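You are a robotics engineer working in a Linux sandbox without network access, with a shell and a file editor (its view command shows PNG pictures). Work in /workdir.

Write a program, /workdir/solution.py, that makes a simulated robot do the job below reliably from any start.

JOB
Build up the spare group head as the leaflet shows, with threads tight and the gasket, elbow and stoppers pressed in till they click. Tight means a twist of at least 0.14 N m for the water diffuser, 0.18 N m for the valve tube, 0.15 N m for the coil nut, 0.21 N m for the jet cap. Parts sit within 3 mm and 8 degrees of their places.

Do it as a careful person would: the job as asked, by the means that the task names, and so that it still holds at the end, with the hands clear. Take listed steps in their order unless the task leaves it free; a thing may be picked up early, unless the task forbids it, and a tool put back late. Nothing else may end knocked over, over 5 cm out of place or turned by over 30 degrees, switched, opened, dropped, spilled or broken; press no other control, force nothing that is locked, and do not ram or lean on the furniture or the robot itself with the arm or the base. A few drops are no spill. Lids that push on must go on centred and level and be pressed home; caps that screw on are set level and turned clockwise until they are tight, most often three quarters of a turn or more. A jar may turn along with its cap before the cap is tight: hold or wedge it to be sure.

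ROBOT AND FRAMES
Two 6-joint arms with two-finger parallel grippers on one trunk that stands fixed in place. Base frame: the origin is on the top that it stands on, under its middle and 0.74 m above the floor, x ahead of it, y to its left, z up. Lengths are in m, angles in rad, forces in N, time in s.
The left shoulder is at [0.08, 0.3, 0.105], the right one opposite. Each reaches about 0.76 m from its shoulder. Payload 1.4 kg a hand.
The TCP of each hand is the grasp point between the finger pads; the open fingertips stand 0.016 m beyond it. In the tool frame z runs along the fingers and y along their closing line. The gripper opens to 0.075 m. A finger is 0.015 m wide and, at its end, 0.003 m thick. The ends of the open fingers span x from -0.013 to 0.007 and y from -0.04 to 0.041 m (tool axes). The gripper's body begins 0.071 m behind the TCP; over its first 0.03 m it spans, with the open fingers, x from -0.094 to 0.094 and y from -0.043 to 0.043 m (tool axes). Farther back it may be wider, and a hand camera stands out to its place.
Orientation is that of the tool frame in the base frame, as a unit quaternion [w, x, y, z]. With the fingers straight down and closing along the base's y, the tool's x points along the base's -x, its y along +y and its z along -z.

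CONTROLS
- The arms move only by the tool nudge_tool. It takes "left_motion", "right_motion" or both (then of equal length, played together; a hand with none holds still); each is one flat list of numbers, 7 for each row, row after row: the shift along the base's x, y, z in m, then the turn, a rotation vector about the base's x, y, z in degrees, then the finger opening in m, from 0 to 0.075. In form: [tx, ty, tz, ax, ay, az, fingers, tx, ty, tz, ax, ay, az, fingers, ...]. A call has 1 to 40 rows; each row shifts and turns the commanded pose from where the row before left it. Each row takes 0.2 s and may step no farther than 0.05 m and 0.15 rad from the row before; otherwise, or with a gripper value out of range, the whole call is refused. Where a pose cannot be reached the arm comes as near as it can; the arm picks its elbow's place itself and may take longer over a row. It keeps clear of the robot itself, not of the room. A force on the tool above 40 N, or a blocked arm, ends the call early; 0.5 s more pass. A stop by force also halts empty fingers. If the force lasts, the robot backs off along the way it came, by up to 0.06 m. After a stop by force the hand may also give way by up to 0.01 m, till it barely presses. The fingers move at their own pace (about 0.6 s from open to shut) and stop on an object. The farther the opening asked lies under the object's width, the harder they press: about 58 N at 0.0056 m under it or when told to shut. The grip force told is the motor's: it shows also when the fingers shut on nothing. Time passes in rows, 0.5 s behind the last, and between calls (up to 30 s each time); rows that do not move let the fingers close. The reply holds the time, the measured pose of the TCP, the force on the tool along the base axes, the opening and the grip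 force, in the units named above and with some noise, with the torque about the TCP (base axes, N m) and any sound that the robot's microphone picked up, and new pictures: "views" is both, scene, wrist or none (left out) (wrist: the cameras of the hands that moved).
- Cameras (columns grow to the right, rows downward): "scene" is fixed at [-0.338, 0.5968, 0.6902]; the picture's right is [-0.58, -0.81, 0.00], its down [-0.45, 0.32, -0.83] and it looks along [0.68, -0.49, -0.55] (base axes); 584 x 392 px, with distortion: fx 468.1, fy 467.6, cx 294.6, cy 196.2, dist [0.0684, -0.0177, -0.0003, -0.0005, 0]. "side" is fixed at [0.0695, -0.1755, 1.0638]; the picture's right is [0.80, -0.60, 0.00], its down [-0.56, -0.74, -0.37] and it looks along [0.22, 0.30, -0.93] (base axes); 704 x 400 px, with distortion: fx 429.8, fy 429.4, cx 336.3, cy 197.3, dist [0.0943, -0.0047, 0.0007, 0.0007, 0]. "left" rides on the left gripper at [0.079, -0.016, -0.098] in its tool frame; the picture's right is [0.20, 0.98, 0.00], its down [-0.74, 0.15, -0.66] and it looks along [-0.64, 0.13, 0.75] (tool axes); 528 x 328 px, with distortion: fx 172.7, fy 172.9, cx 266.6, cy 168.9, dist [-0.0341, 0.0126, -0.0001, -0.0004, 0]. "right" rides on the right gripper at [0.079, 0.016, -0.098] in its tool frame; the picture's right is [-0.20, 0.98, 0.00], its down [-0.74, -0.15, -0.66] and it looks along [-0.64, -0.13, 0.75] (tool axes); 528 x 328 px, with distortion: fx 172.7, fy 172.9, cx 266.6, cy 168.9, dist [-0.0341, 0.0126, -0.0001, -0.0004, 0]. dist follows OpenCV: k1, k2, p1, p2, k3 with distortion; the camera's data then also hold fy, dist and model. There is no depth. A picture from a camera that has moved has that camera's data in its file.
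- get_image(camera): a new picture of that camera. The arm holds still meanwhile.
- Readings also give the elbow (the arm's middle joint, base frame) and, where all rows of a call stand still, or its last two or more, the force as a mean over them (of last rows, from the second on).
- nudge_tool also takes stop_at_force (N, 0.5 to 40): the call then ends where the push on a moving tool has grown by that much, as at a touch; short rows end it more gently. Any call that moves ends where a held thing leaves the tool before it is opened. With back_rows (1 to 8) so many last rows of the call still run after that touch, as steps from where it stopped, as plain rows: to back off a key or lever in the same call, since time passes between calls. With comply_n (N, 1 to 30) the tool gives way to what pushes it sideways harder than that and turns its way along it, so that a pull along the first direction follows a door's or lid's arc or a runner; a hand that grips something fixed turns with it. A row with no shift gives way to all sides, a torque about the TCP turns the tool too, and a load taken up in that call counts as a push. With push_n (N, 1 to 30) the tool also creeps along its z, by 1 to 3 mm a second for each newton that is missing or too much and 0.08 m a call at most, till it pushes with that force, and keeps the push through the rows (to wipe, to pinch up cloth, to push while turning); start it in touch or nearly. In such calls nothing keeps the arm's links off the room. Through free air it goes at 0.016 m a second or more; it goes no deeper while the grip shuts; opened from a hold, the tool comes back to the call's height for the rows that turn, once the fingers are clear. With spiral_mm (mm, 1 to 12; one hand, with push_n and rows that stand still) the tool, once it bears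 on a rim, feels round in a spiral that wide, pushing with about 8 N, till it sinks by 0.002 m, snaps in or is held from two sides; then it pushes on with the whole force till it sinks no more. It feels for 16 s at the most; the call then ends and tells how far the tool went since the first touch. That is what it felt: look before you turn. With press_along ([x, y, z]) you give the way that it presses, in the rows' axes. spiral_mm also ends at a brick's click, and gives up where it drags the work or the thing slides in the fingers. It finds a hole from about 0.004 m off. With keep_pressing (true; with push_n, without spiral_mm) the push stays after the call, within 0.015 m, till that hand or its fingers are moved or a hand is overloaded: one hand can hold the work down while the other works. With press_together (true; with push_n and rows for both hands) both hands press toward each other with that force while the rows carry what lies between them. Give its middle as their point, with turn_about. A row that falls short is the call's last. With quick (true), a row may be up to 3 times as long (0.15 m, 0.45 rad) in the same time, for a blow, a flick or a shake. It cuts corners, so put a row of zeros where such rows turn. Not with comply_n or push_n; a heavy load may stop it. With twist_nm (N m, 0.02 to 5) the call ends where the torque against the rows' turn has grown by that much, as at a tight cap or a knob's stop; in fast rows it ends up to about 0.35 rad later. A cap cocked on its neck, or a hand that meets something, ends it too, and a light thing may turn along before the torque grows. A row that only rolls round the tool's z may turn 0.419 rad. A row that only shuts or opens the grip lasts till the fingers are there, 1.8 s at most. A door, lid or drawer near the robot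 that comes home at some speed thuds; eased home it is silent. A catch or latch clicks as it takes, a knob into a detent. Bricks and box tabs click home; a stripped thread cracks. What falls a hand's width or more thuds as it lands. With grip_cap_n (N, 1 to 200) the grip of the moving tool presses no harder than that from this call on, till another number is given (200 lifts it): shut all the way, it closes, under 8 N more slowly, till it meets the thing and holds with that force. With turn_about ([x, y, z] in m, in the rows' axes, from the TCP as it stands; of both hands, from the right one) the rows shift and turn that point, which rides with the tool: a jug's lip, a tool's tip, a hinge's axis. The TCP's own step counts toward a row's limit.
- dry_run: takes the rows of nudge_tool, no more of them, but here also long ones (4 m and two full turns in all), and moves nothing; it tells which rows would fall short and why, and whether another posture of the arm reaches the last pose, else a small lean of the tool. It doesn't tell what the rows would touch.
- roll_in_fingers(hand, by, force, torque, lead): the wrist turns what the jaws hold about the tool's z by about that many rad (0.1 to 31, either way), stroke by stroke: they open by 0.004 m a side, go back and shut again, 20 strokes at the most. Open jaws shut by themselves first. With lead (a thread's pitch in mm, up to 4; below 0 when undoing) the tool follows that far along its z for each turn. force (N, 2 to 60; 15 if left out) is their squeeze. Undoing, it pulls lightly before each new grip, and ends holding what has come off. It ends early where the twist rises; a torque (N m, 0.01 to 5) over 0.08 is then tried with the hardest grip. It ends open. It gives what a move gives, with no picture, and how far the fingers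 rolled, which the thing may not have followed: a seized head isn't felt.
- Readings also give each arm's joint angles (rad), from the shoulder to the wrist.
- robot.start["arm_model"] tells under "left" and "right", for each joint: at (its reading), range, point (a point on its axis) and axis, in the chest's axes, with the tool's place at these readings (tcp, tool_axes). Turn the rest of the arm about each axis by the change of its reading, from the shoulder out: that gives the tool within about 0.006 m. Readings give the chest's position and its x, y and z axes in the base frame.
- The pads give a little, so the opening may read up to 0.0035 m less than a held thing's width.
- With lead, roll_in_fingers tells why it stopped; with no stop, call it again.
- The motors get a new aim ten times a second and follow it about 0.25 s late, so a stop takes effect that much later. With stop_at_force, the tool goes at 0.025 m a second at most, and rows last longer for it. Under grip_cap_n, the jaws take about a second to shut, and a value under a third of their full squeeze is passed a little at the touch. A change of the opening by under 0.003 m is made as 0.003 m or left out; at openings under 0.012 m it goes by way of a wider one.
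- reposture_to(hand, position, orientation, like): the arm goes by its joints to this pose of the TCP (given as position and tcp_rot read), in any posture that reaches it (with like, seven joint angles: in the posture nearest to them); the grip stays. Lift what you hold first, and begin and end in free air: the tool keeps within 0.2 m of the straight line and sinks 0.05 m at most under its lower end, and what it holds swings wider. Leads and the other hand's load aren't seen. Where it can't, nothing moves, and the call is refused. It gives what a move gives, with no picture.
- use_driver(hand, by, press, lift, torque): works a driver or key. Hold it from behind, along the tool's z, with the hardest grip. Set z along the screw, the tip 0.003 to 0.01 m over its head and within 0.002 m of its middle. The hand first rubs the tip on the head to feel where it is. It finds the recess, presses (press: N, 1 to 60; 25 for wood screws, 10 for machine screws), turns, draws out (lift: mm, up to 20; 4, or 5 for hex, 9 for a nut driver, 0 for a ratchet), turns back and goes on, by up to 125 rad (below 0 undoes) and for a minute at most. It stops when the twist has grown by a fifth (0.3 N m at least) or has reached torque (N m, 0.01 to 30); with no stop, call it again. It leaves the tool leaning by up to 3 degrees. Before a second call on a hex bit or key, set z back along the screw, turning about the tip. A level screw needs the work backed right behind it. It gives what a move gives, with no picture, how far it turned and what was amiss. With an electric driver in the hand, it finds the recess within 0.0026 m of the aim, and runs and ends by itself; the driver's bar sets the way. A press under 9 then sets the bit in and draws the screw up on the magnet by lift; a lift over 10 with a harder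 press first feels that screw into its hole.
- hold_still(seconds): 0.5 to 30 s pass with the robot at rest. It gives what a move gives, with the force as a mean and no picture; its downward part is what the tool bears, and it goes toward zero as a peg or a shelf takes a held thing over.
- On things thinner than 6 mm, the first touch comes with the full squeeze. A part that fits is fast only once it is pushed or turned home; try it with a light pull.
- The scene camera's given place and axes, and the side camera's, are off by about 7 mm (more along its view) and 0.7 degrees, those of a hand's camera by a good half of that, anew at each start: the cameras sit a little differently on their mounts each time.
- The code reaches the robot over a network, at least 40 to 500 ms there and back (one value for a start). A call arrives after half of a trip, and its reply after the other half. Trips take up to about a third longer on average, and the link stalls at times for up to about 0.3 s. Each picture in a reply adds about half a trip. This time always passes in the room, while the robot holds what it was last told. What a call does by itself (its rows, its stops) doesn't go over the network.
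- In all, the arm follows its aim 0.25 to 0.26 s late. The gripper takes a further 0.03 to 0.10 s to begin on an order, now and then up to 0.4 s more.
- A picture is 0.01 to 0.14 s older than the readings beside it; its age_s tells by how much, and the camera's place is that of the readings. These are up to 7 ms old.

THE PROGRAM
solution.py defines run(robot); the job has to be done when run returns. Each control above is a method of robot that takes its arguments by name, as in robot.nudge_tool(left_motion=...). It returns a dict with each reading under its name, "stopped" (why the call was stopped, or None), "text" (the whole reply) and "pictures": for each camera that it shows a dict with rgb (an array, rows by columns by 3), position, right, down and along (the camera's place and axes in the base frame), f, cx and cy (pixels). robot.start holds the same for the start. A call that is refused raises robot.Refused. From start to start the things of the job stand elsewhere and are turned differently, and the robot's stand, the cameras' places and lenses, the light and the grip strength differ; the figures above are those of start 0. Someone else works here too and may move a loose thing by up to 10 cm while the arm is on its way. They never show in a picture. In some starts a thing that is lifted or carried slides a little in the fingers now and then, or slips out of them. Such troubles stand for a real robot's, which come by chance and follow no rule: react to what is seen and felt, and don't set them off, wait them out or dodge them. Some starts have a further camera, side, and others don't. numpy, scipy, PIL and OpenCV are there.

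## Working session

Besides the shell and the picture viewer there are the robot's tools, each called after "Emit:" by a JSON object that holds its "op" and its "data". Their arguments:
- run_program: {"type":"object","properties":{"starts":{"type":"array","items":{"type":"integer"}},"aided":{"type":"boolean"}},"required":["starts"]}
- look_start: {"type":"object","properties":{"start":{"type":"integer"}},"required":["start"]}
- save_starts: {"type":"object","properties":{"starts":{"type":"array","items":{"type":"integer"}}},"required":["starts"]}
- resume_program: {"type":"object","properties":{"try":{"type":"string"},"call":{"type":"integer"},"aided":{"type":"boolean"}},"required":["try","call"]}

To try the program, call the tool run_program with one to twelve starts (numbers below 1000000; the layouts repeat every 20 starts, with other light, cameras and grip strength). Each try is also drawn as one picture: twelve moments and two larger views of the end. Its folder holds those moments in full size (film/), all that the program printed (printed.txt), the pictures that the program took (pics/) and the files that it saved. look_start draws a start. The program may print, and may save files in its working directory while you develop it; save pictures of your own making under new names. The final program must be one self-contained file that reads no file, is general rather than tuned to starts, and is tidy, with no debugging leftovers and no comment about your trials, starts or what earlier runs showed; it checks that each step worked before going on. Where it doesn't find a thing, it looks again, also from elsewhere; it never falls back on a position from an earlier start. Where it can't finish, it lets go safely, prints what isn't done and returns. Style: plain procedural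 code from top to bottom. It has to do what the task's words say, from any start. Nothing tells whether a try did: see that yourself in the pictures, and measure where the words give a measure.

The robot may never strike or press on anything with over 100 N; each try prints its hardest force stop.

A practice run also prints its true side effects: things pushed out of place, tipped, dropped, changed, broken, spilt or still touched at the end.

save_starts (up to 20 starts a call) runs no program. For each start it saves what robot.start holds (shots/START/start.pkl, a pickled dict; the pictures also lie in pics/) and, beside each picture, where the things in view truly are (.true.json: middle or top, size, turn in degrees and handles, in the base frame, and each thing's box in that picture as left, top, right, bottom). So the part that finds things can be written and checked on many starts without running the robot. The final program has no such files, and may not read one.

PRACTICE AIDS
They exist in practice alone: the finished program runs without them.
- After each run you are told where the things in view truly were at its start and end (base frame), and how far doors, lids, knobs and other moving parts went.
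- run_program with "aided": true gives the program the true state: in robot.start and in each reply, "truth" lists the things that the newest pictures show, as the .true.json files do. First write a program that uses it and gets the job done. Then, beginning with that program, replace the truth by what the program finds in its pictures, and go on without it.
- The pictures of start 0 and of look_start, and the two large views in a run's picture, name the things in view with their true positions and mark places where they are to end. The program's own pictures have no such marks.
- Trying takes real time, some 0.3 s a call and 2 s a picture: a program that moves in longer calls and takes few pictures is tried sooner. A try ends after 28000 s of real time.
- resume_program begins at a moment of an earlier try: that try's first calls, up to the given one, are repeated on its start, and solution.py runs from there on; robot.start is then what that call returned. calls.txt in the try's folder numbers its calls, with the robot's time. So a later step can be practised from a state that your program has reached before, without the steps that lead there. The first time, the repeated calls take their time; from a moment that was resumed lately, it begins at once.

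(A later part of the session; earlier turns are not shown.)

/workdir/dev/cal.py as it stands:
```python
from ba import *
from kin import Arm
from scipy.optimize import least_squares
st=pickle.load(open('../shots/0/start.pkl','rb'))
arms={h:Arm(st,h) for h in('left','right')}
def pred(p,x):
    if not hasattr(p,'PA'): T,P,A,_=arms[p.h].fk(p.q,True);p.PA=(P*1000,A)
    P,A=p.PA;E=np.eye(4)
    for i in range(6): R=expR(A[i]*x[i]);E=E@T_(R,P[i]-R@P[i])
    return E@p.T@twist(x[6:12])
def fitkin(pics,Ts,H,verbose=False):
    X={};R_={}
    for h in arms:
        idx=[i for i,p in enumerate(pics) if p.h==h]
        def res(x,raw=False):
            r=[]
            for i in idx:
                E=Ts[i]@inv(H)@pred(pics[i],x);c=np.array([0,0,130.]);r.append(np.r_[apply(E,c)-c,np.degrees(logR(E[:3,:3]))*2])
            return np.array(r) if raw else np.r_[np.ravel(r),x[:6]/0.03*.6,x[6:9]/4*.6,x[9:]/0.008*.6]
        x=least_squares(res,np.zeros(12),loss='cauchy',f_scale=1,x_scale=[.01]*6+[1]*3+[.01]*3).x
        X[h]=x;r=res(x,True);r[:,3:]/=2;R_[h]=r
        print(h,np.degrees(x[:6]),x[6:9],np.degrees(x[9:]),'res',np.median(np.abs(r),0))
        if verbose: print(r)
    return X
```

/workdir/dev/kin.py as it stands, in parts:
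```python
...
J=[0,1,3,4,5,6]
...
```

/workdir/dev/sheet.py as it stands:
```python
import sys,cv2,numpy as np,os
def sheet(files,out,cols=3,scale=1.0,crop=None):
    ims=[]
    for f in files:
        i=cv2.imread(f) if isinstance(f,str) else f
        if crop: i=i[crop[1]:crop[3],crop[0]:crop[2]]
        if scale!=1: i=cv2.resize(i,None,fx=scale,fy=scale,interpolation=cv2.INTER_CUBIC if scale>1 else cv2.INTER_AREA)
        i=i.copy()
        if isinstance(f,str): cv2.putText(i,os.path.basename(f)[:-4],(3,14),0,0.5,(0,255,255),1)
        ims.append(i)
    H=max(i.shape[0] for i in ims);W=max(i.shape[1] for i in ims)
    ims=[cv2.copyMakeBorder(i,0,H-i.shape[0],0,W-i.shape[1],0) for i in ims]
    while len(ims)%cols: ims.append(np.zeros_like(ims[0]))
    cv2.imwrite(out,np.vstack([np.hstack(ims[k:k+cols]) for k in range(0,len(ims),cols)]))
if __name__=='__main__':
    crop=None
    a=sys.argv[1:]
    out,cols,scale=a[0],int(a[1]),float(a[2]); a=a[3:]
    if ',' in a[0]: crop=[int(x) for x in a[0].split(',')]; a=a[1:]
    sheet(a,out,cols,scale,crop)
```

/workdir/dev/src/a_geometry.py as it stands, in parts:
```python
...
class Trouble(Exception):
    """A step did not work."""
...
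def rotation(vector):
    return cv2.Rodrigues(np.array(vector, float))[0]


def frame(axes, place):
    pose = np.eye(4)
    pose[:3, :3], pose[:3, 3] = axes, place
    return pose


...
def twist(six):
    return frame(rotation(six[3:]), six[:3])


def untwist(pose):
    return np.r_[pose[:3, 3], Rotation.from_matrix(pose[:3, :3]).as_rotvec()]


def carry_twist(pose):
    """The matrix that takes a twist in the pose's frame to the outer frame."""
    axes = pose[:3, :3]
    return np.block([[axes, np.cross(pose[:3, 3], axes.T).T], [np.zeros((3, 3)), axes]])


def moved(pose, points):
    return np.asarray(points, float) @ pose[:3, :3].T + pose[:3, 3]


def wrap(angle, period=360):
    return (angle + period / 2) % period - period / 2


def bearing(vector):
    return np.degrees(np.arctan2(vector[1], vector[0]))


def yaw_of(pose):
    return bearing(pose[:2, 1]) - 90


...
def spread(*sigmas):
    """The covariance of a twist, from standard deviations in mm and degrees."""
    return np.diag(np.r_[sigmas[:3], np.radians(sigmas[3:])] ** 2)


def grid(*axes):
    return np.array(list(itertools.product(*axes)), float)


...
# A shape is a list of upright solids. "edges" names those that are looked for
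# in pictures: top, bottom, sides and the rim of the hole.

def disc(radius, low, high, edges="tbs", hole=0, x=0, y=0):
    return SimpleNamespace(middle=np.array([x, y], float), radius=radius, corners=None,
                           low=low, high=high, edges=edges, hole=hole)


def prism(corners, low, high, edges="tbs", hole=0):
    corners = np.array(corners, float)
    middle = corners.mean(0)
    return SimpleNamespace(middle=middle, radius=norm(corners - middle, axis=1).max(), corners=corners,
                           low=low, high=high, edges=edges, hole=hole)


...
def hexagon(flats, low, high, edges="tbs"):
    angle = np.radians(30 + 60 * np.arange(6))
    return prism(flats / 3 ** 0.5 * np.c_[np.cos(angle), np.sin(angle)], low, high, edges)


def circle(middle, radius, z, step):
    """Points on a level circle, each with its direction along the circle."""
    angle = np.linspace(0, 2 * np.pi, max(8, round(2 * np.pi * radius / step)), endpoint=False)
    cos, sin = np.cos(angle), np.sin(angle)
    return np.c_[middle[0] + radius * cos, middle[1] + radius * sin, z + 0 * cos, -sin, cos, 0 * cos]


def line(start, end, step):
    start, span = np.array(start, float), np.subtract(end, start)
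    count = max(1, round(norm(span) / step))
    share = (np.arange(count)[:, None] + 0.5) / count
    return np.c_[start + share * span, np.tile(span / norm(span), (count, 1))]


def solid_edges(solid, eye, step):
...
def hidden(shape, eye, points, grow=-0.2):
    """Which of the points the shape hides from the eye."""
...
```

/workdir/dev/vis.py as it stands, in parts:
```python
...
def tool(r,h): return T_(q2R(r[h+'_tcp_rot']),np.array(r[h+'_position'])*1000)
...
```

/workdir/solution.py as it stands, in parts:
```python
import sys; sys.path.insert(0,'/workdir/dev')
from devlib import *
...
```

View /tmp/a.png

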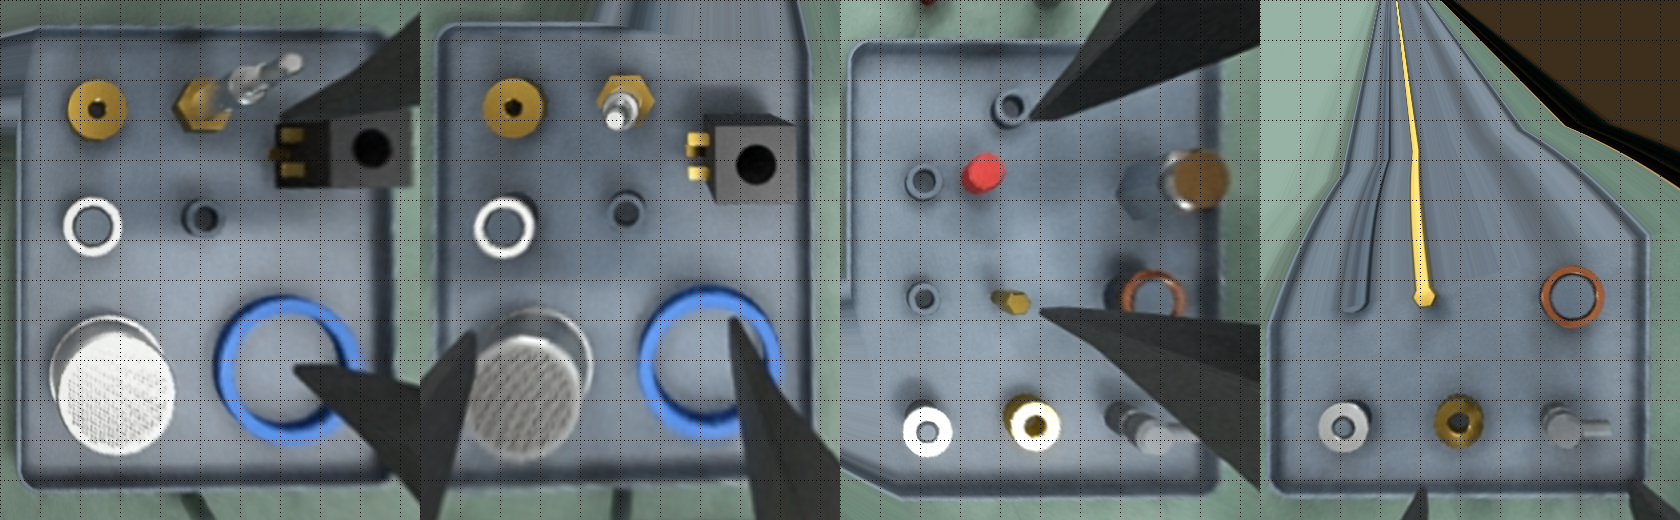

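```bash
cd /workdir/dev; cat > src/c_arms.py <<'E'
# ---------------------------------------------------------------- arms
# job.state holds what is learnt from the pictures, with its covariance in job.doubt: for each arm six
# errors of the joint readings and a twist of the camera on its mount; for the head and each tray x, y
# and yaw.

JOINTS = [0, 1, 3, 4, 5, 6]
LEFT_CAMERA = frame(Rotation.from_rotvec([-34.36, -27.96, 74.70], degrees=True).as_matrix(), [78.7, -16.1, -97.8])


def new_hand(name, index):
    model, side = job.reply["arm_model"][name], 1 - 2 * index
    chest = np.array(job.reply["chest position"])
    axes = np.array(model["axis"])[JOINTS]
    tool_axes = Rotation.from_matrix(np.array(model["tool_axes"]).T).as_matrix()
    hand = SimpleNamespace(
        name=name, side=side, zero=np.array(model["at"])[JOINTS], limits=np.array(model["range"])[JOINTS],
        pivots=1000 * (np.array(model["point"])[JOINTS] + chest), axes=axes / norm(axes, axis=1)[:, None],
        home=frame(tool_axes, 1000 * (model["tcp"] + chest)),
        camera=np.diag([1, side, 1, 1]) @ LEFT_CAMERA @ np.diag([side, 1, 1, 1]),
        errors=slice(12 * index, 12 * index + 6), mount=slice(12 * index + 6, 12 * index + 12), held=None)
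    hand.base = hand.pivots[0, :2]
    hand.aim, hand.width = read_pose(hand), opening(hand)
    return hand


def read_pose(hand):
    turn = Rotation.from_quat(np.roll(job.reply[hand.name + "_tcp_rot"], -1))
    return frame(turn.as_matrix(), 1000 * np.array(job.reply[hand.name + "_position"]))


def read_angles(hand):
    return np.array(job.reply[hand.name + "_joint angles"])[JOINTS]


def opening(hand):
    return 1000 * job.reply[hand.name + "_width"]


def force(hand):
    return np.array(job.reply[hand.name + "_wrist_force"])


def chain(hand, angles):
    """The tool's pose at these joint angles, and each joint's twist."""
    pose, pivots, axes = np.eye(4), [], []
    for pivot, axis, angle in zip(hand.pivots, hand.axes, angles - hand.zero):
        pivots.append(moved(pose, pivot))
        axes.append(pose[:3, :3] @ axis)
        turn = rotation(axis * angle)
        pose = pose @ frame(turn, pivot - turn @ pivot)
    return pose @ hand.home, np.c_[np.cross(pivots, axes), axes].T


def solve_arm(hand, goal):
    """The joint angles for a tool pose, and how far the tightest of them is from its limit."""
    angles = hand.zero.copy()
    radial = bearing(goal[:2, 3] - hand.base)
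    angles[0] = np.radians(radial) * hand.axes[0, 2]
    angles[5] = np.radians(wrap(yaw_of(goal) - radial)) * hand.axes[5, 2]
    for _ in range(30):
        pose, twists = chain(hand, angles)
        miss = untwist(inv(pose) @ goal)
        if norm(miss[:3]) < 0.02 and norm(miss[3:]) < 1e-4:
            return angles, min((angles - hand.limits[:, 0]).min(), (hand.limits[:, 1] - angles).min())
        step = np.linalg.lstsq(carry_twist(inv(pose)) @ twists, miss, rcond=None)[0]
        angles += step * min(1, 0.4 / np.abs(step).max())
    return angles, -1


def reach_margin(hand, goal):
    angles, margin = solve_arm(hand, goal)
    angles = angles - job.state[hand.errors]
    return -1 if margin == -1 else min((angles - hand.limits[:, 0]).min(), (hand.limits[:, 1] - angles).min())


def true_pose(hand, pose, angles):
    return chain(hand, angles + job.state[hand.errors])[0] @ inv(chain(hand, angles)[0]) @ pose


def where(hand):
    return true_pose(hand, read_pose(hand), read_angles(hand))


def as_read(hand, goal):
    """What the readings will say when the tool truly has this pose."""
    angles, margin = solve_arm(hand, goal)
    if margin == -1:
        raise Trouble("a pose is out of the arm's reach")
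    return chain(hand, angles - job.state[hand.errors])[0]


# ---------------------------------------------------------------- motion

def command(control, **arguments):
    reply = getattr(job.robot, control)(**arguments)
    job.reply = {**job.reply, **reply}
    return reply


def between(hand, start, goal, share):
    """A pose on the way from start to goal; the wrist rolls the way that its joint allows."""
    headings = []
    for pose in (start, goal):
        radial = bearing(pose[:2, 3] - hand.base)
        headings.append(radial + wrap(yaw_of(pose) - radial))
    first, last = (at(yaw=-heading) @ pose for heading, pose in zip(headings, (start, goal)))
    tilt = first @ twist(share * untwist(inv(first) @ last))
    return frame((at(yaw=headings[0] + share * (headings[1] - headings[0])) @ tilt)[:3, :3],
                 start[:3, 3] + share * (goal[:3, 3] - start[:3, 3]))


def steps(hand, start, goal, pace):
    turn = max(abs(wrap(yaw_of(goal) - bearing(goal[:2, 3] - hand.base)) + bearing(goal[:2, 3] - hand.base)
                   - wrap(yaw_of(start) - bearing(start[:2, 3] - hand.base)) - bearing(start[:2, 3] - hand.base)),
               np.degrees(norm(untwist(inv(start) @ goal)[3:])))
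    count = int(max(norm(goal[:3, 3] - start[:3, 3]) / pace, turn / min(6, pace / 2))) + 1
    return [between(hand, start, goal, (k + 1) / count) for k in range(count)]


def play(hand, poses, width=None, rest=0, **options):
    """Leads the commanded pose through these poses, given as they will be read."""
    hand.width = hand.width if width is None else float(np.clip(width, 0, 75))
    poses = list(poses) + [poses[-1] if poses else hand.aim] * rest
    views = options.pop("views", "none")
    for first in range(0, len(poses), 40):
        rows = []
        for pose in poses[first:first + 40]:
            turn = untwist(pose @ inv(hand.aim))[3:]
            rows += [*(pose[:3, 3] - hand.aim[:3, 3]) / 1000, *np.degrees(turn), hand.width / 1000]
            hand.aim = pose
        reply = command("nudge_tool", views=views if first + 40 >= len(poses) else "none",
                        **{hand.name + "_motion": [float(number) for number in rows]}, **options)
        if reply["stopped"] or "out of reach" in reply["text"] or "push_n" in options:
            hand.aim = read_pose(hand)
            break
    return reply


def move(hand, *goals, pace=30, **options):
    """Goes through these true poses in straight lines."""
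    poses = [hand.aim]
    for goal in goals:
        poses += steps(hand, poses[-1], as_read(hand, goal), pace)
    return play(hand, poses[1:], **options)


def correct(hand, goal, pace=10, **options):
    """Shifts the command by what the tool still lacks of the goal."""
    now, goal = read_pose(hand), as_read(hand, goal)
    aim = frame(goal[:3, :3] @ now[:3, :3].T @ hand.aim[:3, :3], hand.aim[:3, 3] + goal[:3, 3] - now[:3, 3])
    return play(hand, steps(hand, hand.aim, aim, pace), **options)


def settle(hand, goal, within=0.5, tries=4):
    for _ in range(tries):
        miss = untwist(inv(where(hand)) @ goal)
        if norm(miss[:3]) < within and np.degrees(norm(miss[3:])) < 2 * within:
            break
        correct(hand, goal)


def raised(pose, by):
    return at(z=by) @ pose


E
cat > src/d_pictures.py <<'E'
# ---------------------------------------------------------------- pictures

def new_view(hand, reply):
    picture = reply["pictures"][hand.name]
    view = SimpleNamespace(
        hand=hand, pose=read_pose(hand), angles=read_angles(hand), width=opening(hand),
        focal=np.array([picture["f"], picture["fy"]]), centre=np.array([picture["cx"], picture["cy"]]),
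        lens=np.array(picture["dist"]), image=(255 * (picture["rgb"] / 255) ** 0.7).astype("f4"), blockers=[])
    view.grain = grain_of(view.image)
    aim_view(view)
    return view


def aim_view(view):
    """Places the picture's camera by the present calibration, and masks the gripper out."""
    hand = view.hand
    view.mount = hand.camera @ twist(job.state[hand.mount])
    view.tool = true_pose(hand, view.pose, view.angles)
    view.camera = view.tool @ view.mount
    mask = np.zeros(view.image.shape[:2], "u1")
    hulls = [np.add(hull, [0, view.width / 2, 0]) * [1, side, 1] for hull in FINGER_HULLS for side in (1, -1)]
    for hull in hulls + [GRIPPER_HULL]:
        corners = pixels(view, moved(inv(view.mount), hull))
        cv2.fillConvexPoly(mask, cv2.convexHull(np.round(corners).astype("i4")), 1)
    mask[:2], mask[-2:], mask[:, :2], mask[:, -2:] = 1, 1, 1, 1
    view.free = cv2.dilate(mask, np.ones((3, 3), "u1")) == 0


def look(hand, *goals, **options):
    reply = move(hand, *goals, rest=2, views="wrist", **options)
    if hand.name not in reply["pictures"] or reply["stopped"]:
        reply = play(hand, [], rest=2, views="wrist")
    return new_view(hand, reply)


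def grain_of(image):
    """A map of the picture's edges: the direction doubled as a complex number, the size up to one."""
    smooth = cv2.GaussianBlur(image, (0, 0), 0.6)
    across, down = (cv2.Scharr(smooth, cv2.CV_32F, k, 1 - k, scale=1 / 32) for k in (1, 0))
    energy = (across ** 2 + down ** 2).sum(2)
    floor = 9 + 3 * np.median(energy)
    return ((across + 1j * down) ** 2).sum(2) / (cv2.dilate(energy, np.ones((3, 3))) + floor)


def pixels(view, points):
    """Where points, given in the camera's frame, show in the picture."""
    depth = np.maximum(points[..., 2], 1e-3)
    x, y = points[..., 0] / depth, points[..., 1] / depth
    square = np.minimum(x * x + y * y, 6)
    k1, k2, p1, p2, k3 = view.lens
    gain = 1 + square * (k1 + square * (k2 + square * k3))
    bent = np.stack([x * gain + 2 * p1 * x * y + p2 * (square + 2 * x * x),
                     y * gain + p1 * (square + 2 * y * y) + 2 * p2 * x * y], -1)
    return np.clip(bent * view.focal + view.centre, -3000, 3000)


def project(view, points):
    return pixels(view, moved(inv(view.camera), points))


def sample(image, spots, how=cv2.INTER_LINEAR):
    flat = np.asarray(spots, "f4").reshape(-1, 2)
    rows = np.resize(flat, (len(flat) // 1024 + 1, 1024, 2))
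    found = cv2.remap(image, rows, None, how, borderMode=cv2.BORDER_REPLICATE)
    return found.reshape(-1, *image.shape[2:])[:len(flat)].reshape(*spots.shape[:-1], *image.shape[2:])


def nearest(image, spots):
    index = np.clip(spots + 0.5, 0, np.array(image.shape[1::-1]) - 1).astype(int)
    return image[index[..., 1], index[..., 0]]


def outline(view, shape, pose, spacing=2):
    """The shape's edges that the camera can see, as points and directions in the shape's frame."""
    eye = (inv(pose) @ view.camera)[:3, 3]
    step = max(0.8, spacing * norm(eye) / view.focal[0])
    edges = np.vstack([piece for solid in shape for piece in solid_edges(solid, eye, step)])
    edges = edges[~hidden(shape, eye, edges[:, :3])]
    for other, other_pose in view.blockers:
        if other is not shape:
            into = inv(other_pose) @ pose
            edges = edges[~hidden(other, moved(into, eye), moved(into, edges[:, :3]), 1)]
    return edges


def trace(view, edges, into_camera):
    """The edge points' pixels and their normals in the picture."""
    points = edges[:, :3] @ np.swapaxes(into_camera[..., :3, :3], -1, -2) + into_camera[..., None, :3, 3]
    spots = pixels(view, points)
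    along = pixels(view, points + 0.2 * edges[:, 3:] @ np.swapaxes(into_camera[..., :3, :3], -1, -2)) - spots
    along /= norm(along, axis=-1, keepdims=True) + 1e-9
    return points, spots, along[..., ::-1] * [-1, 1]


def agreement(view, edges, into_camera, free):
    """For each pose, how well the picture's edges agree with these, summed, and how many are in view."""
    _, spots, normals = trace(view, edges, into_camera)
    seen = nearest(free, spots)
    grain = sample(view.grain.view("f4").reshape(*free.shape, 2), spots)
    doubled = normals[..., 0] ** 2 - normals[..., 1] ** 2, 2 * normals[..., 0] * normals[..., 1]
    return (seen * (grain[..., 0] * doubled[0] + grain[..., 1] * doubled[1])).sum(-1), seen.sum(-1)


def edge_equations(view, edges, into_camera, reach, free):
    """Normal equations for a twist of the shape that lays its edges on the nearest ones in the picture."""
    points, spots, normals = trace(view, edges, into_camera)
    seen = nearest(free, spots)
    edges, points, spots, normals = edges[seen], points[seen], spots[seen], normals[seen]
    if len(edges) < 3:
        return np.zeros((6, 6)), np.zeros(6)
    offsets = np.arange(-reach - 1, reach + 1.1, 0.5)
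    across = spots[:, None] + normals[:, None] * offsets[:, None]
    profile = sum(sample(view.image, across + k * normals[:, None, ::-1] * [-1, 1], cv2.INTER_CUBIC)
                  for k in (-0.7, 0, 0.7)) / 3
    slope = norm(profile[:, 2:] - profile[:, :-2], axis=2)
    before, here, after, offsets = slope[:, :-2], slope[:, 1:-1], slope[:, 2:], offsets[2:-2]
    merit = (here > before) * (here >= after) * np.minimum(here, 60) ** 0.5 * np.exp(-(offsets / reach) ** 2)
    best = np.arange(len(edges)), merit.argmax(1)
    bend = np.minimum(before[best] - 2 * here[best] + after[best], -1e-6)
    miss = offsets[best[1]] + np.clip(0.25 * (before[best] - after[best]) / bend, -0.5, 0.5)
    weight = (merit[best] > 0) * np.clip((here[best] - 3) / 20, 0, 1) / (1 + (4 * miss / reach) ** 2) / 0.7 ** 2
    pull = np.stack([((pixels(view, points + 0.1 * axis) - spots) * normals).sum(1) / 0.1
                     for axis in into_camera[:3, :3].T], 1)
    slopes = np.c_[pull, np.cross(edges[:, :3], pull)]
    return slopes.T @ (slopes * weight[:, None]), slopes.T @ (weight * miss)


def fit(views, shape, guess, doubt, reaches=(3, 2, 2, 1.5, 1.5), start=None):
    """Lays a shape on the pictures. Returns its pose, the covariance and how well the edges agree."""
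    pose, belief = guess if start is None else start, inv(doubt)
    for reach in reaches:
        square, pull = belief.copy(), -belief @ untwist(inv(guess) @ pose)
        for view in views:
            more = edge_equations(view, outline(view, shape, pose), inv(view.camera) @ pose, reach, view.free)
            square, pull = square + more[0], pull + more[1]
        pose = pose @ twist(np.linalg.solve(square, pull))
    total, count = scores(views, shape, pose, [pose])
    return SimpleNamespace(pose=pose, doubt=inv(square), total=total[0], count=count[0],
                           match=total[0] / (count[0] + 10))


def scores(views, shape, typical, poses, spacing=2):
    """The agreement and the count of edge points for many poses that look much like the typical one."""
    total, count = np.zeros(len(poses)), np.zeros(len(poses))
    for view in views:
        edges = outline(view, shape, typical, spacing)
        for first in range(0, len(poses) * (len(edges) > 0), 500):
            more = agreement(view, edges, inv(view.camera) @ np.array(poses[first:first + 500]), view.free)
            total[first:first + 500] += more[0]
            count[first:first + 500] += more[1]
    return total, count


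def seek(views, shape, guess, xs, ys, yaws=(0,), zs=(0,), spacing=2):
    """The best of a grid of poses around the guess."""
    poses = [guess @ at(*offset) for offset in grid(xs, ys, zs, yaws)]
    total, count = scores(views, shape, guess, poses, spacing)
    return poses[np.argmax(total / np.sqrt(count + 10))]


def span(half, step):
    return step * np.arange(-round(half / step), round(half / step) + 1)


# ---------------------------------------------------------------- calibration

BODIES = {"head": slice(24, 27), "left tray": slice(27, 30), "right tray": slice(30, 33)}


def start_calibration():
    arm = np.r_[np.radians([1.5] * 6), 2.7, 2.7, 4.5, np.radians([0.3] * 3)]
    job.state, job.doubt = np.zeros(33), np.diag(np.r_[arm, arm, np.ones(9)] ** 2)


def body_pose(body):
    x, y, yaw = job.state[BODIES[body]]
    return at(x, y, 0, np.degrees(yaw))


def put_body(body, pose, sigma, angle):
    """Sets a body's place afresh, with this doubt in mm and degrees."""
    rows = BODIES[body]
    job.state[rows] = *pose[:2, 3], np.radians(yaw_of(pose))
    job.doubt[rows], job.doubt[:, rows] = 0, 0
    job.doubt[rows, rows] = np.diag([sigma, sigma, np.radians(angle)]) ** 2


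def learn(slopes, prior, change, posterior):
    """Takes a fitted twist, whose prior was that of the state plus noise, into the state."""
    gain = job.doubt @ slopes.T @ inv(prior)
    job.state = job.state + gain @ change
    job.doubt = job.doubt - gain @ (prior - posterior) @ gain.T


def finger_edges(hand, width):
    pieces = []
    for side in (1, -1):
        for start, end in FINGER_EDGES[:2 if side == -hand.side and width < 70 else 3]:
            edges = line(np.add(start, [0, width / 2, 0]), np.add(end, [0, width / 2, 0]), 2.5)
            pieces.append(edges * [1, side, 1, 1, side, 1])
    return np.vstack(pieces)


def calibrate_mount(hand, views):
    """Finds where the camera sits on the gripper, from the outline of the fingers."""
    everywhere = np.ones_like(views[0].free)
    mounts = np.array([hand.camera @ at(*offset) for offset in grid(span(9, 1), span(9, 1), span(14, 2))])
    merit = sum(agreement(view, finger_edges(hand, view.width)[::3], inv(mounts), everywhere)[0] for view in views)
    mount, belief = mounts[merit.argmax()], inv(spread(2.7, 2.7, 4.5, 0.3, 0.3, 0.3))
    for reach in (3, 2, 2, 1.5, 1.5, 1.5):
        square, pull, across = belief.copy(), -belief @ untwist(inv(hand.camera) @ mount), -carry_twist(mount)
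        for view in views:
            more = edge_equations(view, finger_edges(hand, view.width), inv(mount), reach, everywhere)
            square += across.T @ more[0] @ across * 2 / len(views)
            pull += across.T @ more[1] * 2 / len(views)
        mount = mount @ twist(np.linalg.solve(square, pull))
    job.state[hand.mount] = untwist(inv(hand.camera) @ mount)
    job.doubt[hand.mount, hand.mount] = inv(square) + spread(0.2, 0.2, 0.3, 0.02, 0.02, 0.02)


def body_doubt(view, body):
    """How the body's pose, as it appears in the picture, depends on the state, and its covariance."""
    hand, into = view.hand, inv(body_pose(body))
    slopes = np.zeros((6, len(job.state)))
    slopes[:, hand.errors] = -carry_twist(into) @ chain(hand, view.angles + job.state[hand.errors])[1]
    slopes[:, hand.mount] = -carry_twist(into @ view.camera)
    slopes[:2, BODIES[body]], slopes[5, BODIES[body]] = into[:2, :3] * [1, 1, 0], [0, 0, 1]
    noise = carry_twist(into @ view.tool)
    return slopes, slopes @ job.doubt @ slopes.T + noise @ spread(0.5, 0.5, 0.5, 0.2, 0.2, 0.2) @ noise.T


def observe(view, body, shape, reaches=(3, 2, 2, 1.5, 1.5), start=None, least=0.3):
    """Fits a body in one picture and learns from it. Returns its pose as the camera sees it, or None."""
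    aim_view(view)
    slopes, prior = body_doubt(view, body)
    found = fit([view], shape, body_pose(body), prior, reaches, start)
    change = untwist(inv(body_pose(body)) @ found.pose)
    if found.match < least or change @ inv(prior) @ change > 40:
        return None
    seen = inv(view.camera) @ found.pose
    learn(slopes, prior, change, found.doubt)
    aim_view(view)
    return view.camera @ seen


E
cat > src/b_things.py <<'E'
# ---------------------------------------------------------------- the things

FINGER_EDGES = [([5.61, 3.54, 13.31], [6.04, 7.61, -10.98]), ([6.04, 7.61, -10.98], [6.05, 22.5, -47.3]),
                ([-7.83, -0.51, 11.9], [-47.83, 2.01, -31.44])]
FINGER_HULLS = [[[6, 0, 16], [6, 3.3, 16], [-2, 0, 17], [-8, -0.5, 12], [-8, 3, 12], [6, 7.6, -11], [6, 0, -11]],
                [[6, 0, -11], [6, 7.6, -11], [-8, -0.5, 12], [-8, 3, 12], [6, 27, -57], [6, 28, -70], [6, 0, -70],
                 [-48, 1, -31], [-90, 2, -62], [-60, 24, -62]]]
GRIPPER_HULL = grid([-94, 8], [-62, 62], [-60, -140])


def rounded_box(half_x, half_y, corner):
    angles = np.radians([0, 45, 90])
    quarter = np.c_[half_x - corner + corner * np.cos(angles), half_y - corner + corner * np.sin(angles)]
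    return np.vstack([quarter, quarter[::-1] * [-1, 1], -quarter, quarter[::-1] * [1, -1]])


E
cat > build.py <<'E'
import glob,os
d=os.path.dirname(os.path.abspath(__file__))
def source(): return ''.join(open(f).read() for f in sorted(glob.glob(d+'/src/*.py')))
if __name__=='__main__': open(d+'/sol.py','w').write(source())
E
cat > tools.py <<'E'
import sys,os,pickle,json,glob,copy
sys.path.insert(0,'/workdir/dev')
import build
for _f in sorted(glob.glob('/workdir/dev/src/*.py')): exec(compile(open(_f).read(),_f,'exec'),globals())
from sheet import sheet
np.set_printoptions(precision=2,suppress=True,linewidth=170)
def load(fn):
    out=[];f=open(fn,'rb')
    while True:
        try: out.append(pickle.load(f))
        except EOFError: return out
def offline(start):
    job.reply=dict(start);start_calibration();job.left,job.right=new_hand('left',0),new_hand('right',1)
def view_of(r,h):
    job.reply={**job.reply,**r};return new_view(getattr(job,h),r)
def draw(view,items,scale=3,crop=None,rot=True,label=''):
    im=np.clip(view.image[...,::-1],0,255).astype('u1');x0=y0=0
    if crop is not None:
        x0,y0,x1,y1=[int(v) for v in crop];x0,y0=int(np.clip(x0,-300,528)),int(np.clip(y0,-300,328));x1,y1=x0+int(crop[2]-crop[0]),y0+int(crop[3]-crop[1])
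        im=cv2.copyMakeBorder(im,400,400,400,400,0)[y0+400:y1+400,x0+400:x1+400]
    im=cv2.resize(im,None,fx=scale,fy=scale,interpolation=cv2.INTER_CUBIC)
    for k,it in enumerate(items):
        if isinstance(it,tuple):
            uv=project(view,moved(it[1],outline(view,it[0],it[1],2.5)[:,:3]));uv=uv[nearest(view.free,uv)]
        else: uv=it
        for u in uv:
            if np.abs(u).max()<2500: cv2.circle(im,tuple((((u-[x0,y0]+.5)*scale-.5)*16).astype(int)),12,[(255,0,255),(0,0,255),(0,255,255),(255,255,0)][k%4],-1,cv2.LINE_AA,4)
    if rot: im=cv2.rotate(im,cv2.ROTATE_180)
    if label: cv2.putText(im,label,(2,12),0,.45,(0,255,255),1)
    return im
def around(view,items,point,half=30,size=240,label=''):
    u=project(view,np.array(point,float));return draw(view,items,size/(2*half),(u[0]-half,u[1]-half,u[0]+half,u[1]+half),label=label)
E
cat > m1.py <<'E'
from tools import *
import time
offline(pickle.load(open('../shots/0/start.pkl','rb')))
L=pickle.load(open('../runs/003_start0/log.pkl','rb'))+load('../runs/006_start0/log.pkl')
V=[(tag,view_of(r,h)) for tag,h,c,r in L if h in r['pictures']]
for h in(job.left,job.right):
    for sel in (('fing',),('head',),('ltop','rtop'),('lside','rside')):
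        vs=[v for t,v in V if v.hand is h and t in sel and v.width>10][:8]
        t=time.time();calibrate_mount(h,vs);x=job.state[h.mount];print(h.name,sel,x[:3],np.degrees(x[3:]),np.sqrt(np.diag(job.doubt)[h.mount])*[1,1,1,57,57,57],time.time()-t)
ims=[]
for t,v in [q for q in V if q[0]=='fing'][:9:2]+V[-3:-2]:
    aim_view(v);v.image[~v.free]=v.image[~v.free]*.7+[80,0,0];ims.append(draw(v,[],1.2))
sheet(ims,'/tmp/a.png',3)
E
python3 m1.py
```

```text
left ('fing',) [-2.01 -3.33 -5.39] [0.17 0.04 0.08] [0.44 0.44 0.52 0.2  0.16 0.13] 0.18284249305725098
left ('head',) [-2.27 -3.22 -5.27] [0.19 0.16 0.17] [0.65 0.43 0.42 0.19 0.22 0.15] 0.2756481170654297
left ('ltop', 'rtop') [-2.2  -3.34 -5.29] [0.16 0.13 0.13] [0.65 0.43 0.42 0.19 0.22 0.15] 0.27573275566101074
left ('lside', 'rside') [-2.15 -3.47 -5.33] [0.13 0.13 0.15] [0.65 0.42 0.43 0.18 0.22 0.15] 0.2202298641204834
right ('fing',) [1.4  4.42 0.69] [ 0.28  0.28 -0.14] [0.44 0.41 0.51 0.19 0.17 0.12] 0.16471362113952637
right ('head',) [1.98 4.43 0.7 ] [ 0.27  0.06 -0.07] [0.68 0.39 0.4  0.17 0.24 0.14] 0.2754974365234375
right ('ltop', 'rtop') [2.06 4.47 0.64] [ 0.26  0.04 -0.06] [0.68 0.39 0.41 0.17 0.24 0.14] 0.28038740158081055
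right ('lside', 'rside') [2.24 4.39 0.16] [-0.   -0.04 -0.13] [0.69 0.41 0.42 0.18 0.25 0.14] 0.27468371391296387
```

View /tmp/a.png

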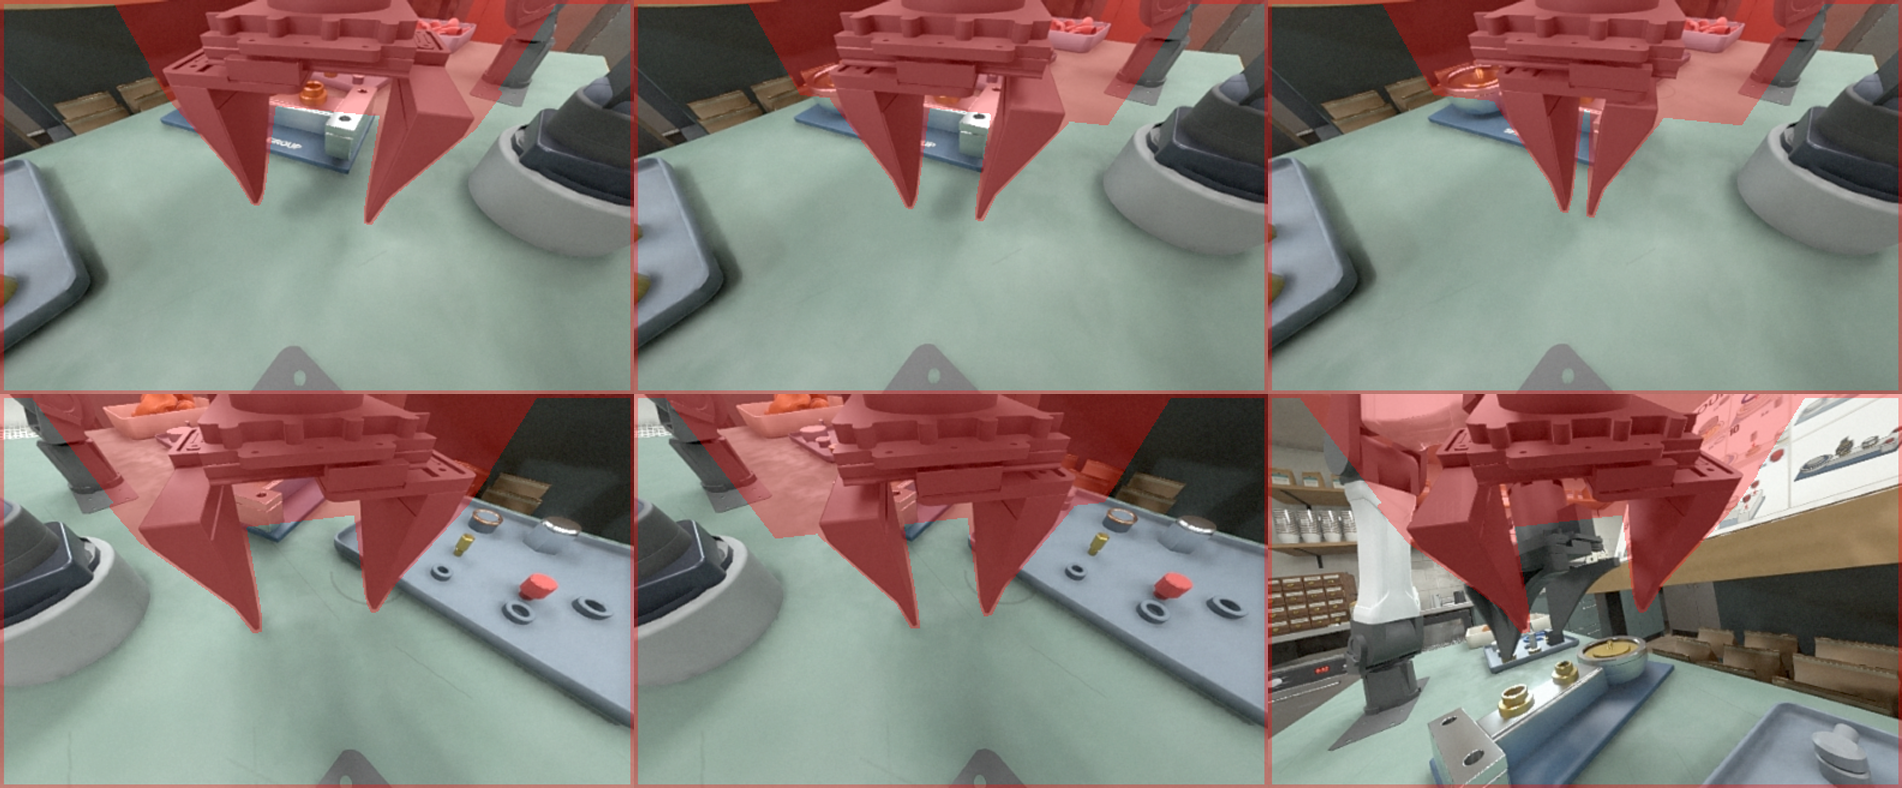

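```bash
cd /workdir/dev; cat > bigba.py <<'E'
from tools import *
def raw_edges(shape,eye,step): return np.vstack([p for s in shape for p in solid_edges(s,eye,step)])
def measure(view,edges,into,reach):
    points,spots,normals=trace(view,edges,into)
    offsets=np.arange(-reach-1,reach+1.1,.5);across=spots[:,None]+normals[:,None]*offsets[:,None]
    profile=sum(sample(view.image,across+k*normals[:,None,::-1]*[-1,1],cv2.INTER_CUBIC) for k in(-.7,0,.7))/3
    slope=norm(profile[:,2:]-profile[:,:-2],axis=2);b,h,a,offsets=slope[:,:-2],slope[:,1:-1],slope[:,2:],offsets[2:-2]
    merit=(h>b)*(h>=a)*np.minimum(h,60)**.5*np.exp(-(offsets/reach)**2);best=np.arange(len(edges)),merit.argmax(1)
    miss=offsets[best[1]]+np.clip(.25*(b[best]-a[best])/np.minimum(b[best]-2*h[best]+a[best],-1e-6),-.5,.5)
    w=(merit[best]>0)*np.clip((h[best]-3)/20,0,1)/(1+(4*miss/reach)**2)/.7**2*nearest(view.free,spots)
    pull=np.stack([((pixels(view,points+.1*ax)-spots)*normals).sum(1)/.1 for ax in into[:3,:3].T],1)
    return miss,w,pull
def bigba(views,objs,par,sig,reaches,nstate=24,noise=(.5,.5,.5,.2,.2,.2),maxd=330):
    """objs: name -> (function par->(shape,pose), test(view))"""
    keys=list(sig);par0=dict(par);n=nstate+len(keys);P0=inv(job.doubt[:nstate,:nstate]);x0=job.state0[:nstate]
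    dep={}
    def flat(o):
        s,p=o;return np.r_[p.ravel(),np.concatenate([np.r_[q.middle,q.radius,q.low,q.high,q.hole,[] if q.corners is None else q.corners.ravel()] for q in s])]
    for name,(f,_) in objs.items(): dep[name]=[k for k in keys if np.abs(flat(f({**par,k:par[k]+.01}))-flat(f(par))).max()>0]
    N=inv(spread(*noise))
    for v in views:
        if not hasattr(v,'dev'): v.dev=np.zeros(6)
    for reach in reaches:
        A=np.zeros((n,n));b=np.zeros(n);A[:nstate,:nstate]=P0;b[:nstate]=-P0@(job.state[:nstate]-x0);back=[];res=[]
        for i,k in enumerate(keys): A[nstate+i,nstate+i]+=1/sig[k]**2;b[nstate+i]-=(par[k]-par0[k])/sig[k]**2
        cur={m:f(par) for m,(f,_) in objs.items()};pert={m:{k:f({**par,k:par[k]+1e-3}) for k in dep[m]} for m,(f,_) in objs.items()}
        for v in views:
            aim_view(v);v.camera=v.tool@twist(v.dev)@v.mount;h=v.hand
            Aa=np.zeros((n+6,n+6));bb=np.zeros(n+6);Aa[n:,n:]=N;bb[n:]=-N@v.dev;tw=chain(h,v.angles+job.state[h.errors])[1]
            for m,(shape,pose) in cur.items():
                eye=(inv(pose)@v.camera)[:3,3]
                if norm(eye)>maxd or not objs[m][1](v): continue
                step=max(.8,2*norm(eye)/172);E=raw_edges(shape,eye,step);ok=~hidden(shape,eye,E[:,:3])
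                for m2,(s2,p2) in cur.items():
                    if m2!=m and 'tray' not in m2 and norm(p2[:2,3]-pose[:2,3])<200 and objs[m2][1](v): t=inv(p2)@pose;ok&=~hidden(s2,moved(t,eye),moved(t,E[:,:3]),.3)
                if ok.sum()<3: continue
                miss,w,pull=measure(v,E[ok],inv(v.camera)@pose,reach)
                if w.sum()==0: continue
                S=np.c_[pull,np.cross(E[ok,:3],pull)];J=np.zeros((ok.sum(),n+6));C=carry_twist(inv(pose))
                J[:,h.errors]=-S@C@tw;J[:,h.mount]=-S@C@carry_twist(v.camera);J[:,n:]=-S@C@carry_twist(v.tool)
                for k,(s2,p2) in pert[m].items():
                    E2=raw_edges(s2,eye,step)
                    if len(E2)==len(E): J[:,nstate+keys.index(k)]=((moved(inv(pose)@p2,E2[ok,:3])-E[ok,:3])*pull).sum(1)/1e-3
                Aa+=J.T@(J*w[:,None]);bb+=J.T@(w*miss);res+=list(miss[w>0])
            K=inv(Aa[n:,n:]);A+=Aa[:n,:n]-Aa[:n,n:]@K@Aa[n:,:n];b+=bb[:n]-Aa[:n,n:]@K@bb[n:];back.append((K@bb[n:],K@Aa[n:,:n]))
        d=np.linalg.solve(A,b);job.state[:nstate]+=d[:nstate]
        for i,k in enumerate(keys): par[k]+=d[nstate+i]
        for v,(a,B) in zip(views,back): v.dev=v.dev+a-B@d
    D=np.array([v.dev for v in views])*[1,1,1,57.3,57.3,57.3]
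    print('res',np.median(np.abs(res)),len(res),'dev rms',np.sqrt((D**2).mean(0)))
    return par
E
cat > m2.py <<'E'
from bigba import *
offline(pickle.load(open('../shots/0/start.pkl','rb')))
L=pickle.load(open('../runs/003_start0/log.pkl','rb'))+load('../runs/006_start0/log.pkl')
V=[];seen=set()
for tag,h,c,r in L:
    if h in r['pictures'] and (tag not in('grip','fing') or (tag,h) not in seen): v=view_of(r,h);v.tag=tag;V.append(v);seen.add((tag,h))
_,X=pickle.load(open('ba3.pkl','rb'))
for h in(job.left,job.right): calibrate_mount(h,[v for v in V if v.hand is h and v.width>10][::3])
job.state0=job.state.copy()
# seed the joint errors from the earlier fit
import cal
from scipy.optimize import least_squares
for h in(job.left,job.right):
    ps=[(cal.Pic(r,hh),view_of(r,hh)) for tag,hh,c,r in L if hh==h.name and tag=='head']
    def res(x):
        job.state[h.errors]=x[:6];out=[]
        for p,v in ps: out.append(untwist(inv(cal.pred(p,X[h.name]))@at(z=-x[6])@true_pose(h,v.pose,v.angles)@h.camera@twist(job.state[h.mount]))*[1,1,1,150,150,150])
        return np.r_[np.ravel(out),x[:6]*10]
    o=least_squares(res,np.zeros(7));print(np.degrees(o.x[:6]),o.x[6],np.abs(o.fun).mean())
par=dict(hx=276,hy=53,hyaw=-164,pz=8,px=125,py=58,bx=-73,bz=46.5,br=45.7,bh=37.2,k0=96.4,k1=122.6,ky=48.5,kz=43,ox=109.6,oy=32.5,orr=5.5,az=39,dz=43,dr=25,vx=7,jx=64,vz=47,jz=47,vr=14,jr=15,vz2=54.5,jz2=53,vr2=8.5,jr2=10.5,vh=6.6,jh=9.2,sz=54,sr=3.7,
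 lx=300,ly=380,lyaw=0,rx=300,ry=-195,ryaw=0,tx=94,ty=115,tz=13,
 dif_r=15,dif_h=4.2,seal_r=14,seal_h=9.7,cup_r=28,cup_f=30,tub_f=24,tub_z=14,tub_r=7.5,tub_z2=44,tub_r2=5,tub_z3=55,tub_r3=4.2,coil_x=17,coil_y=18,coil_h=8.2,gas_r=36.5,gas_h=28.7,gas_z=8.5,plu_r=5.5,was_r=12,was_h=5.5,nut_r=12.5,nut_h=5,elb_r=8.5,rin_r=15,rin_h=11.5,jet_f=11,jet_z=8,jet_r=4,str_r=8,cap_f=29,cap_z=21,cap_r=14,sto_r=8.5,sto_z=6,sto_s=5)
def head(p): return [box(-p['px'],p['px'],-p['py'],p['py'],0,p['pz']),disc(p['br'],41,p['bz'],'ths',p['bh'],p['bx']),disc(p['br']-2,10,41,'',0,p['bx']),box(-30,p['k0'],-20,20,10,p['az'],''),box(p['k0'],p['k1'],-p['ky'],p['ky'],10,p['kz'],'t'),
      disc(p['orr'],p['kz']-.01,p['kz'],'t',0,p['ox'],p['oy']),disc(p['orr'],p['kz']-.01,p['kz'],'t',0,p['ox'],-p['oy']),disc(p['dr'],41,p['dz'],'t',0,p['bx']),
      disc(p['vr'],p['az'],p['vz'],'tbs',0,p['vx']),disc(p['jr'],p['az'],p['jz'],'tbs',0,p['jx']),disc(p['vr2'],p['vz'],p['vz2'],'tsh',p['vh'],p['vx']),disc(p['jr2'],p['jz'],p['jz2'],'tsh',p['jh'],p['jx']),disc(p['sr'],p['dz'],p['sz'],'ts',0,p['bx'])],at(p['hx'],p['hy'],0,p['hyaw'])
def tray(s): return lambda p:([prism(rounded_box(p['tx'],p['ty'],10),0,p['tz'],'t')],at(p[s+'x'],p[s+'y'],0,p[s+'yaw']))
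SH=dict(dif=((246,303,6,-90),lambda p:[disc(p['dif_r'],0,12,'tbsh',p['dif_h'])]),
 seal=((243,360,18,-90),lambda p:[disc(p['seal_r'],0,3,'tbh',p['seal_h'])]),
 cup=((253,437,6,-90),lambda p:[disc(p['cup_r'],1.5,20,'ts'),disc(p['cup_f'],0,1.5,'b')]),
 tub=((301,300,6,-90),lambda p:[hexagon(p['tub_f'],0,p['tub_z']),disc(p['tub_r'],p['tub_z'],p['tub_z2']),disc(p['tub_r2'],p['tub_z2'],p['tub_z3'],'ts'),disc(p['tub_r3'],p['tub_z3'],69,'ts')]),
 coil=((359,325,6,-90),lambda p:[box(-p['coil_x'],p['coil_x'],-p['coil_y'],p['coil_y'],0,36,'tbsh',p['coil_h'])]),
 gas=((343,433,6,-90),lambda p:[disc(p['gas_r'],0,p['gas_z'],'tbh',p['gas_h'])]),
 plu=((298,504,0,0),lambda p:[disc(p['plu_r'],0,28)]),
 was=((246,-117,18,0),lambda p:[disc(p['was_r'],0,2,'tbh',p['was_h'])]),
 nut=((301,-117,6,0),lambda p:[disc(p['nut_r'],0,10,'tbsh',p['nut_h'])]),
 elb=((351.5,-117,6,0),lambda p:[disc(p['elb_r'],0,21)]),
 rin=((356,-180,18,0),lambda p:[disc(p['rin_r'],0,2,'tbh',p['rin_h'])]),
 jet=((286,-180,6,25),lambda p:[hexagon(p['jet_f'],p['jet_z'],22),disc(p['jet_r'],0,p['jet_z'],'bs')]),
 str=((315,-344,0,0),lambda p:[disc(p['str_r'],0,22)]),
 cap=((365,-236,6,0),lambda p:[hexagon(p['cap_f'],0,p['cap_z']),disc(p['cap_r'],p['cap_z'],26,'ts')]),
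 sto=((272,-241,6,0),lambda p:[disc(p['sto_r'],p['sto_z'],20),disc(p['sto_s'],0,p['sto_z'],'bs')]))
objs={'head':(head,lambda v:v.tag in('head','hside','grip','fing')),'ltray':(tray('l'),lambda v:v.tag=='ltop'),'rtray':(tray('r'),lambda v:v.tag=='rtop')}
pos={}
for k,(P,f) in SH.items():
    par.update({k+'X':P[0],k+'Y':P[1],k+'A':P[3]});pos.update({k+'X':1.5,k+'Y':1.5,k+'A':10})
    objs[k]=((lambda k,P,f:lambda p:(f(p),at(p[k+'X'],p[k+'Y'],P[2],p[k+'A'])))(k,P,f),lambda v:v.tag[1:] in('top','side') and v.tag!='hside')
pos.update(hx=.4,hy=.4,hyaw=.4,lx=5,ly=5,lyaw=1,rx=5,ry=5,ryaw=1)
for k in('jet','cap','tub'):
    vs=[v for v in V if v.tag==('ltop' if k=='tub' else 'rtop')];[aim_view(v) for v in vs];s,p=objs[k][0](par);par[k+'A']=yaw_of(seek(vs,s,p,span(3,1),span(3,1),span(30,5)))
par=bigba(V,objs,par,pos,[6,6,5,5,4,4,3,3],noise=(1,1,1,.3,.3,.3))
sig={**{k:1.5 for k in par},**pos};sig['px']=sig['py']=.3
par=bigba(V,objs,par,sig,[3,3,2,2,2,1.5,1.5,1.5])
print(' '.join(f'{k}={v:.1f}' for k,v in par.items()))
for h in(job.left,job.right): print(np.degrees(job.state[h.errors]),job.state[h.mount]*[1,1,1,57,57,57])
pickle.dump((par,job.state),open('m2.pkl','wb'))
ims=[]
for k in objs:
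    if 'tray' in k: continue
    s,p=objs[k][0](par)
    for c in ([(-73,0,45),(7,0,45),(64,0,45),(110,32,40)] if k=='head' else [(0,0,max(q.high for q in s)/2)]):
        c=moved(p,c);R=(45 if c[0]>330 else 20) if k=='head' else max(max(q.radius,q.high/2) for q in s)
        vs=[v for v in V if objs[k][1](v) and nearest(v.free,project(v,c)) and 12<project(v,c)[1]];vs.sort(key=lambda v:norm(v.camera[:3,3]-c))
        side=[v for v in vs if (v.camera[2,3]-c[2])/norm(v.camera[:3,3]-c)<.7];top=[v for v in vs if v not in side] if 0 else [v for v in vs if (v.camera[2,3]-c[2])/norm(v.camera[:3,3]-c)>=.7]
        for v in side[:1]+top[:1]: ims.append(around(v,[(s,p)],c,int(1.5*R*172/moved(inv(v.camera),c)[2]),200,k))
sheet(ims,'/tmp/a.png',10)
E
time python3 m2.py
```

```text
[ 0.79 -0.02 -1.23  0.84  0.69 -1.82] 7.644326951560774 0.49990786786424185
[-0.49 -0.33  1.61 -1.2  -0.49  1.67] -3.916561944261043 0.3618318234019775
res 0.4877857705578208 39223 dev rms [1.27 1.05 1.77 0.52 0.65 0.25]
res 0.352524071931839 38025 dev rms [0.94 0.68 1.12 0.32 0.3  0.25]
hx=277.8 hy=51.2 hyaw=-164.2 pz=9.0 px=125.3 py=57.9 bx=-72.9 bz=46.1 br=46.0 bh=36.9 k0=96.4 k1=122.7 ky=48.6 kz=43.4 ox=109.7 oy=32.5 orr=5.5 az=39.7 dz=43.1 dr=25.3 vx=7.3 jx=64.1 vz=47.1 jz=47.5 vr=14.0 jr=15.0 vz2=54.3 jz2=53.3 vr2=8.5 jr2=10.4 vh=6.7 jh=9.2 sz=53.5 sr=3.8 lx=303.8 ly=376.3 lyaw=-0.0 rx=299.3 ry=-197.1 ryaw=-0.4 tx=92.7 ty=113.0 tz=14.7 dif_r=14.4 dif_h=4.4 seal_r=14.0 seal_h=9.8 cup_r=27.3 cup_f=29.8 tub_f=24.9 tub_z=13.8 tub_r=7.8 tub_z2=43.9 tub_r2=4.8 tub_z3=53.8 tub_r3=4.0 coil_x=16.8 coil_y=17.4 coil_h=8.3 gas_r=36.1 gas_h=28.8 gas_z=7.5 plu_r=5.3 was_r=11.7 was_h=5.6 nut_r=12.0 nut_h=5.0 elb_r=8.2 rin_r=13.8 rin_h=12.1 jet_f=10.1 jet_z=7.5 jet_r=3.9 str_r=7.8 cap_f=28.8 cap_z=21.6 cap_r=12.6 sto_r=8.3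 sto_z=7.9 sto_s=4.3 difX=250.1 difY=303.9 difA=-90.3 sealX=247.4 sealY=360.7 sealA=-89.9 cupX=257.3 cupY=438.2 cupA=-96.5 tubX=304.8 tubY=300.8 tubA=-89.8 coilX=362.7 coilY=325.4 coilA=-90.2 gasX=347.5 gasY=433.5 gasA=-89.4 pluX=302.9 pluY=504.7 pluA=0.0 wasX=244.7 wasY=-118.6 wasA=0.1 nutX=299.6 nutY=-119.2 nutA=0.0 elbX=351.2 elbY=-118.3 elbA=-0.0 rinX=357.0 rinY=-181.5 rinA=-0.3 jetX=284.2 jetY=-181.9 jetA=23.9 strX=312.5 strY=-346.6 strA=-0.2 capX=363.0 capY=-238.6 capA=23.1 stoX=269.7 stoY=-242.7 stoA=0.1
[ 0.73  0.8  -1.54  0.5   0.47 -1.78] [-1.53 -4.27 -4.77  0.1   0.01  0.17]
[-0.84 -0.58  1.32 -0.74 -0.51  1.89] [ 1.76  4.82 -1.59  0.08  0.29 -0.09]
real	0m33.052s
user	1m1.181s
sys	0m0.567s
```

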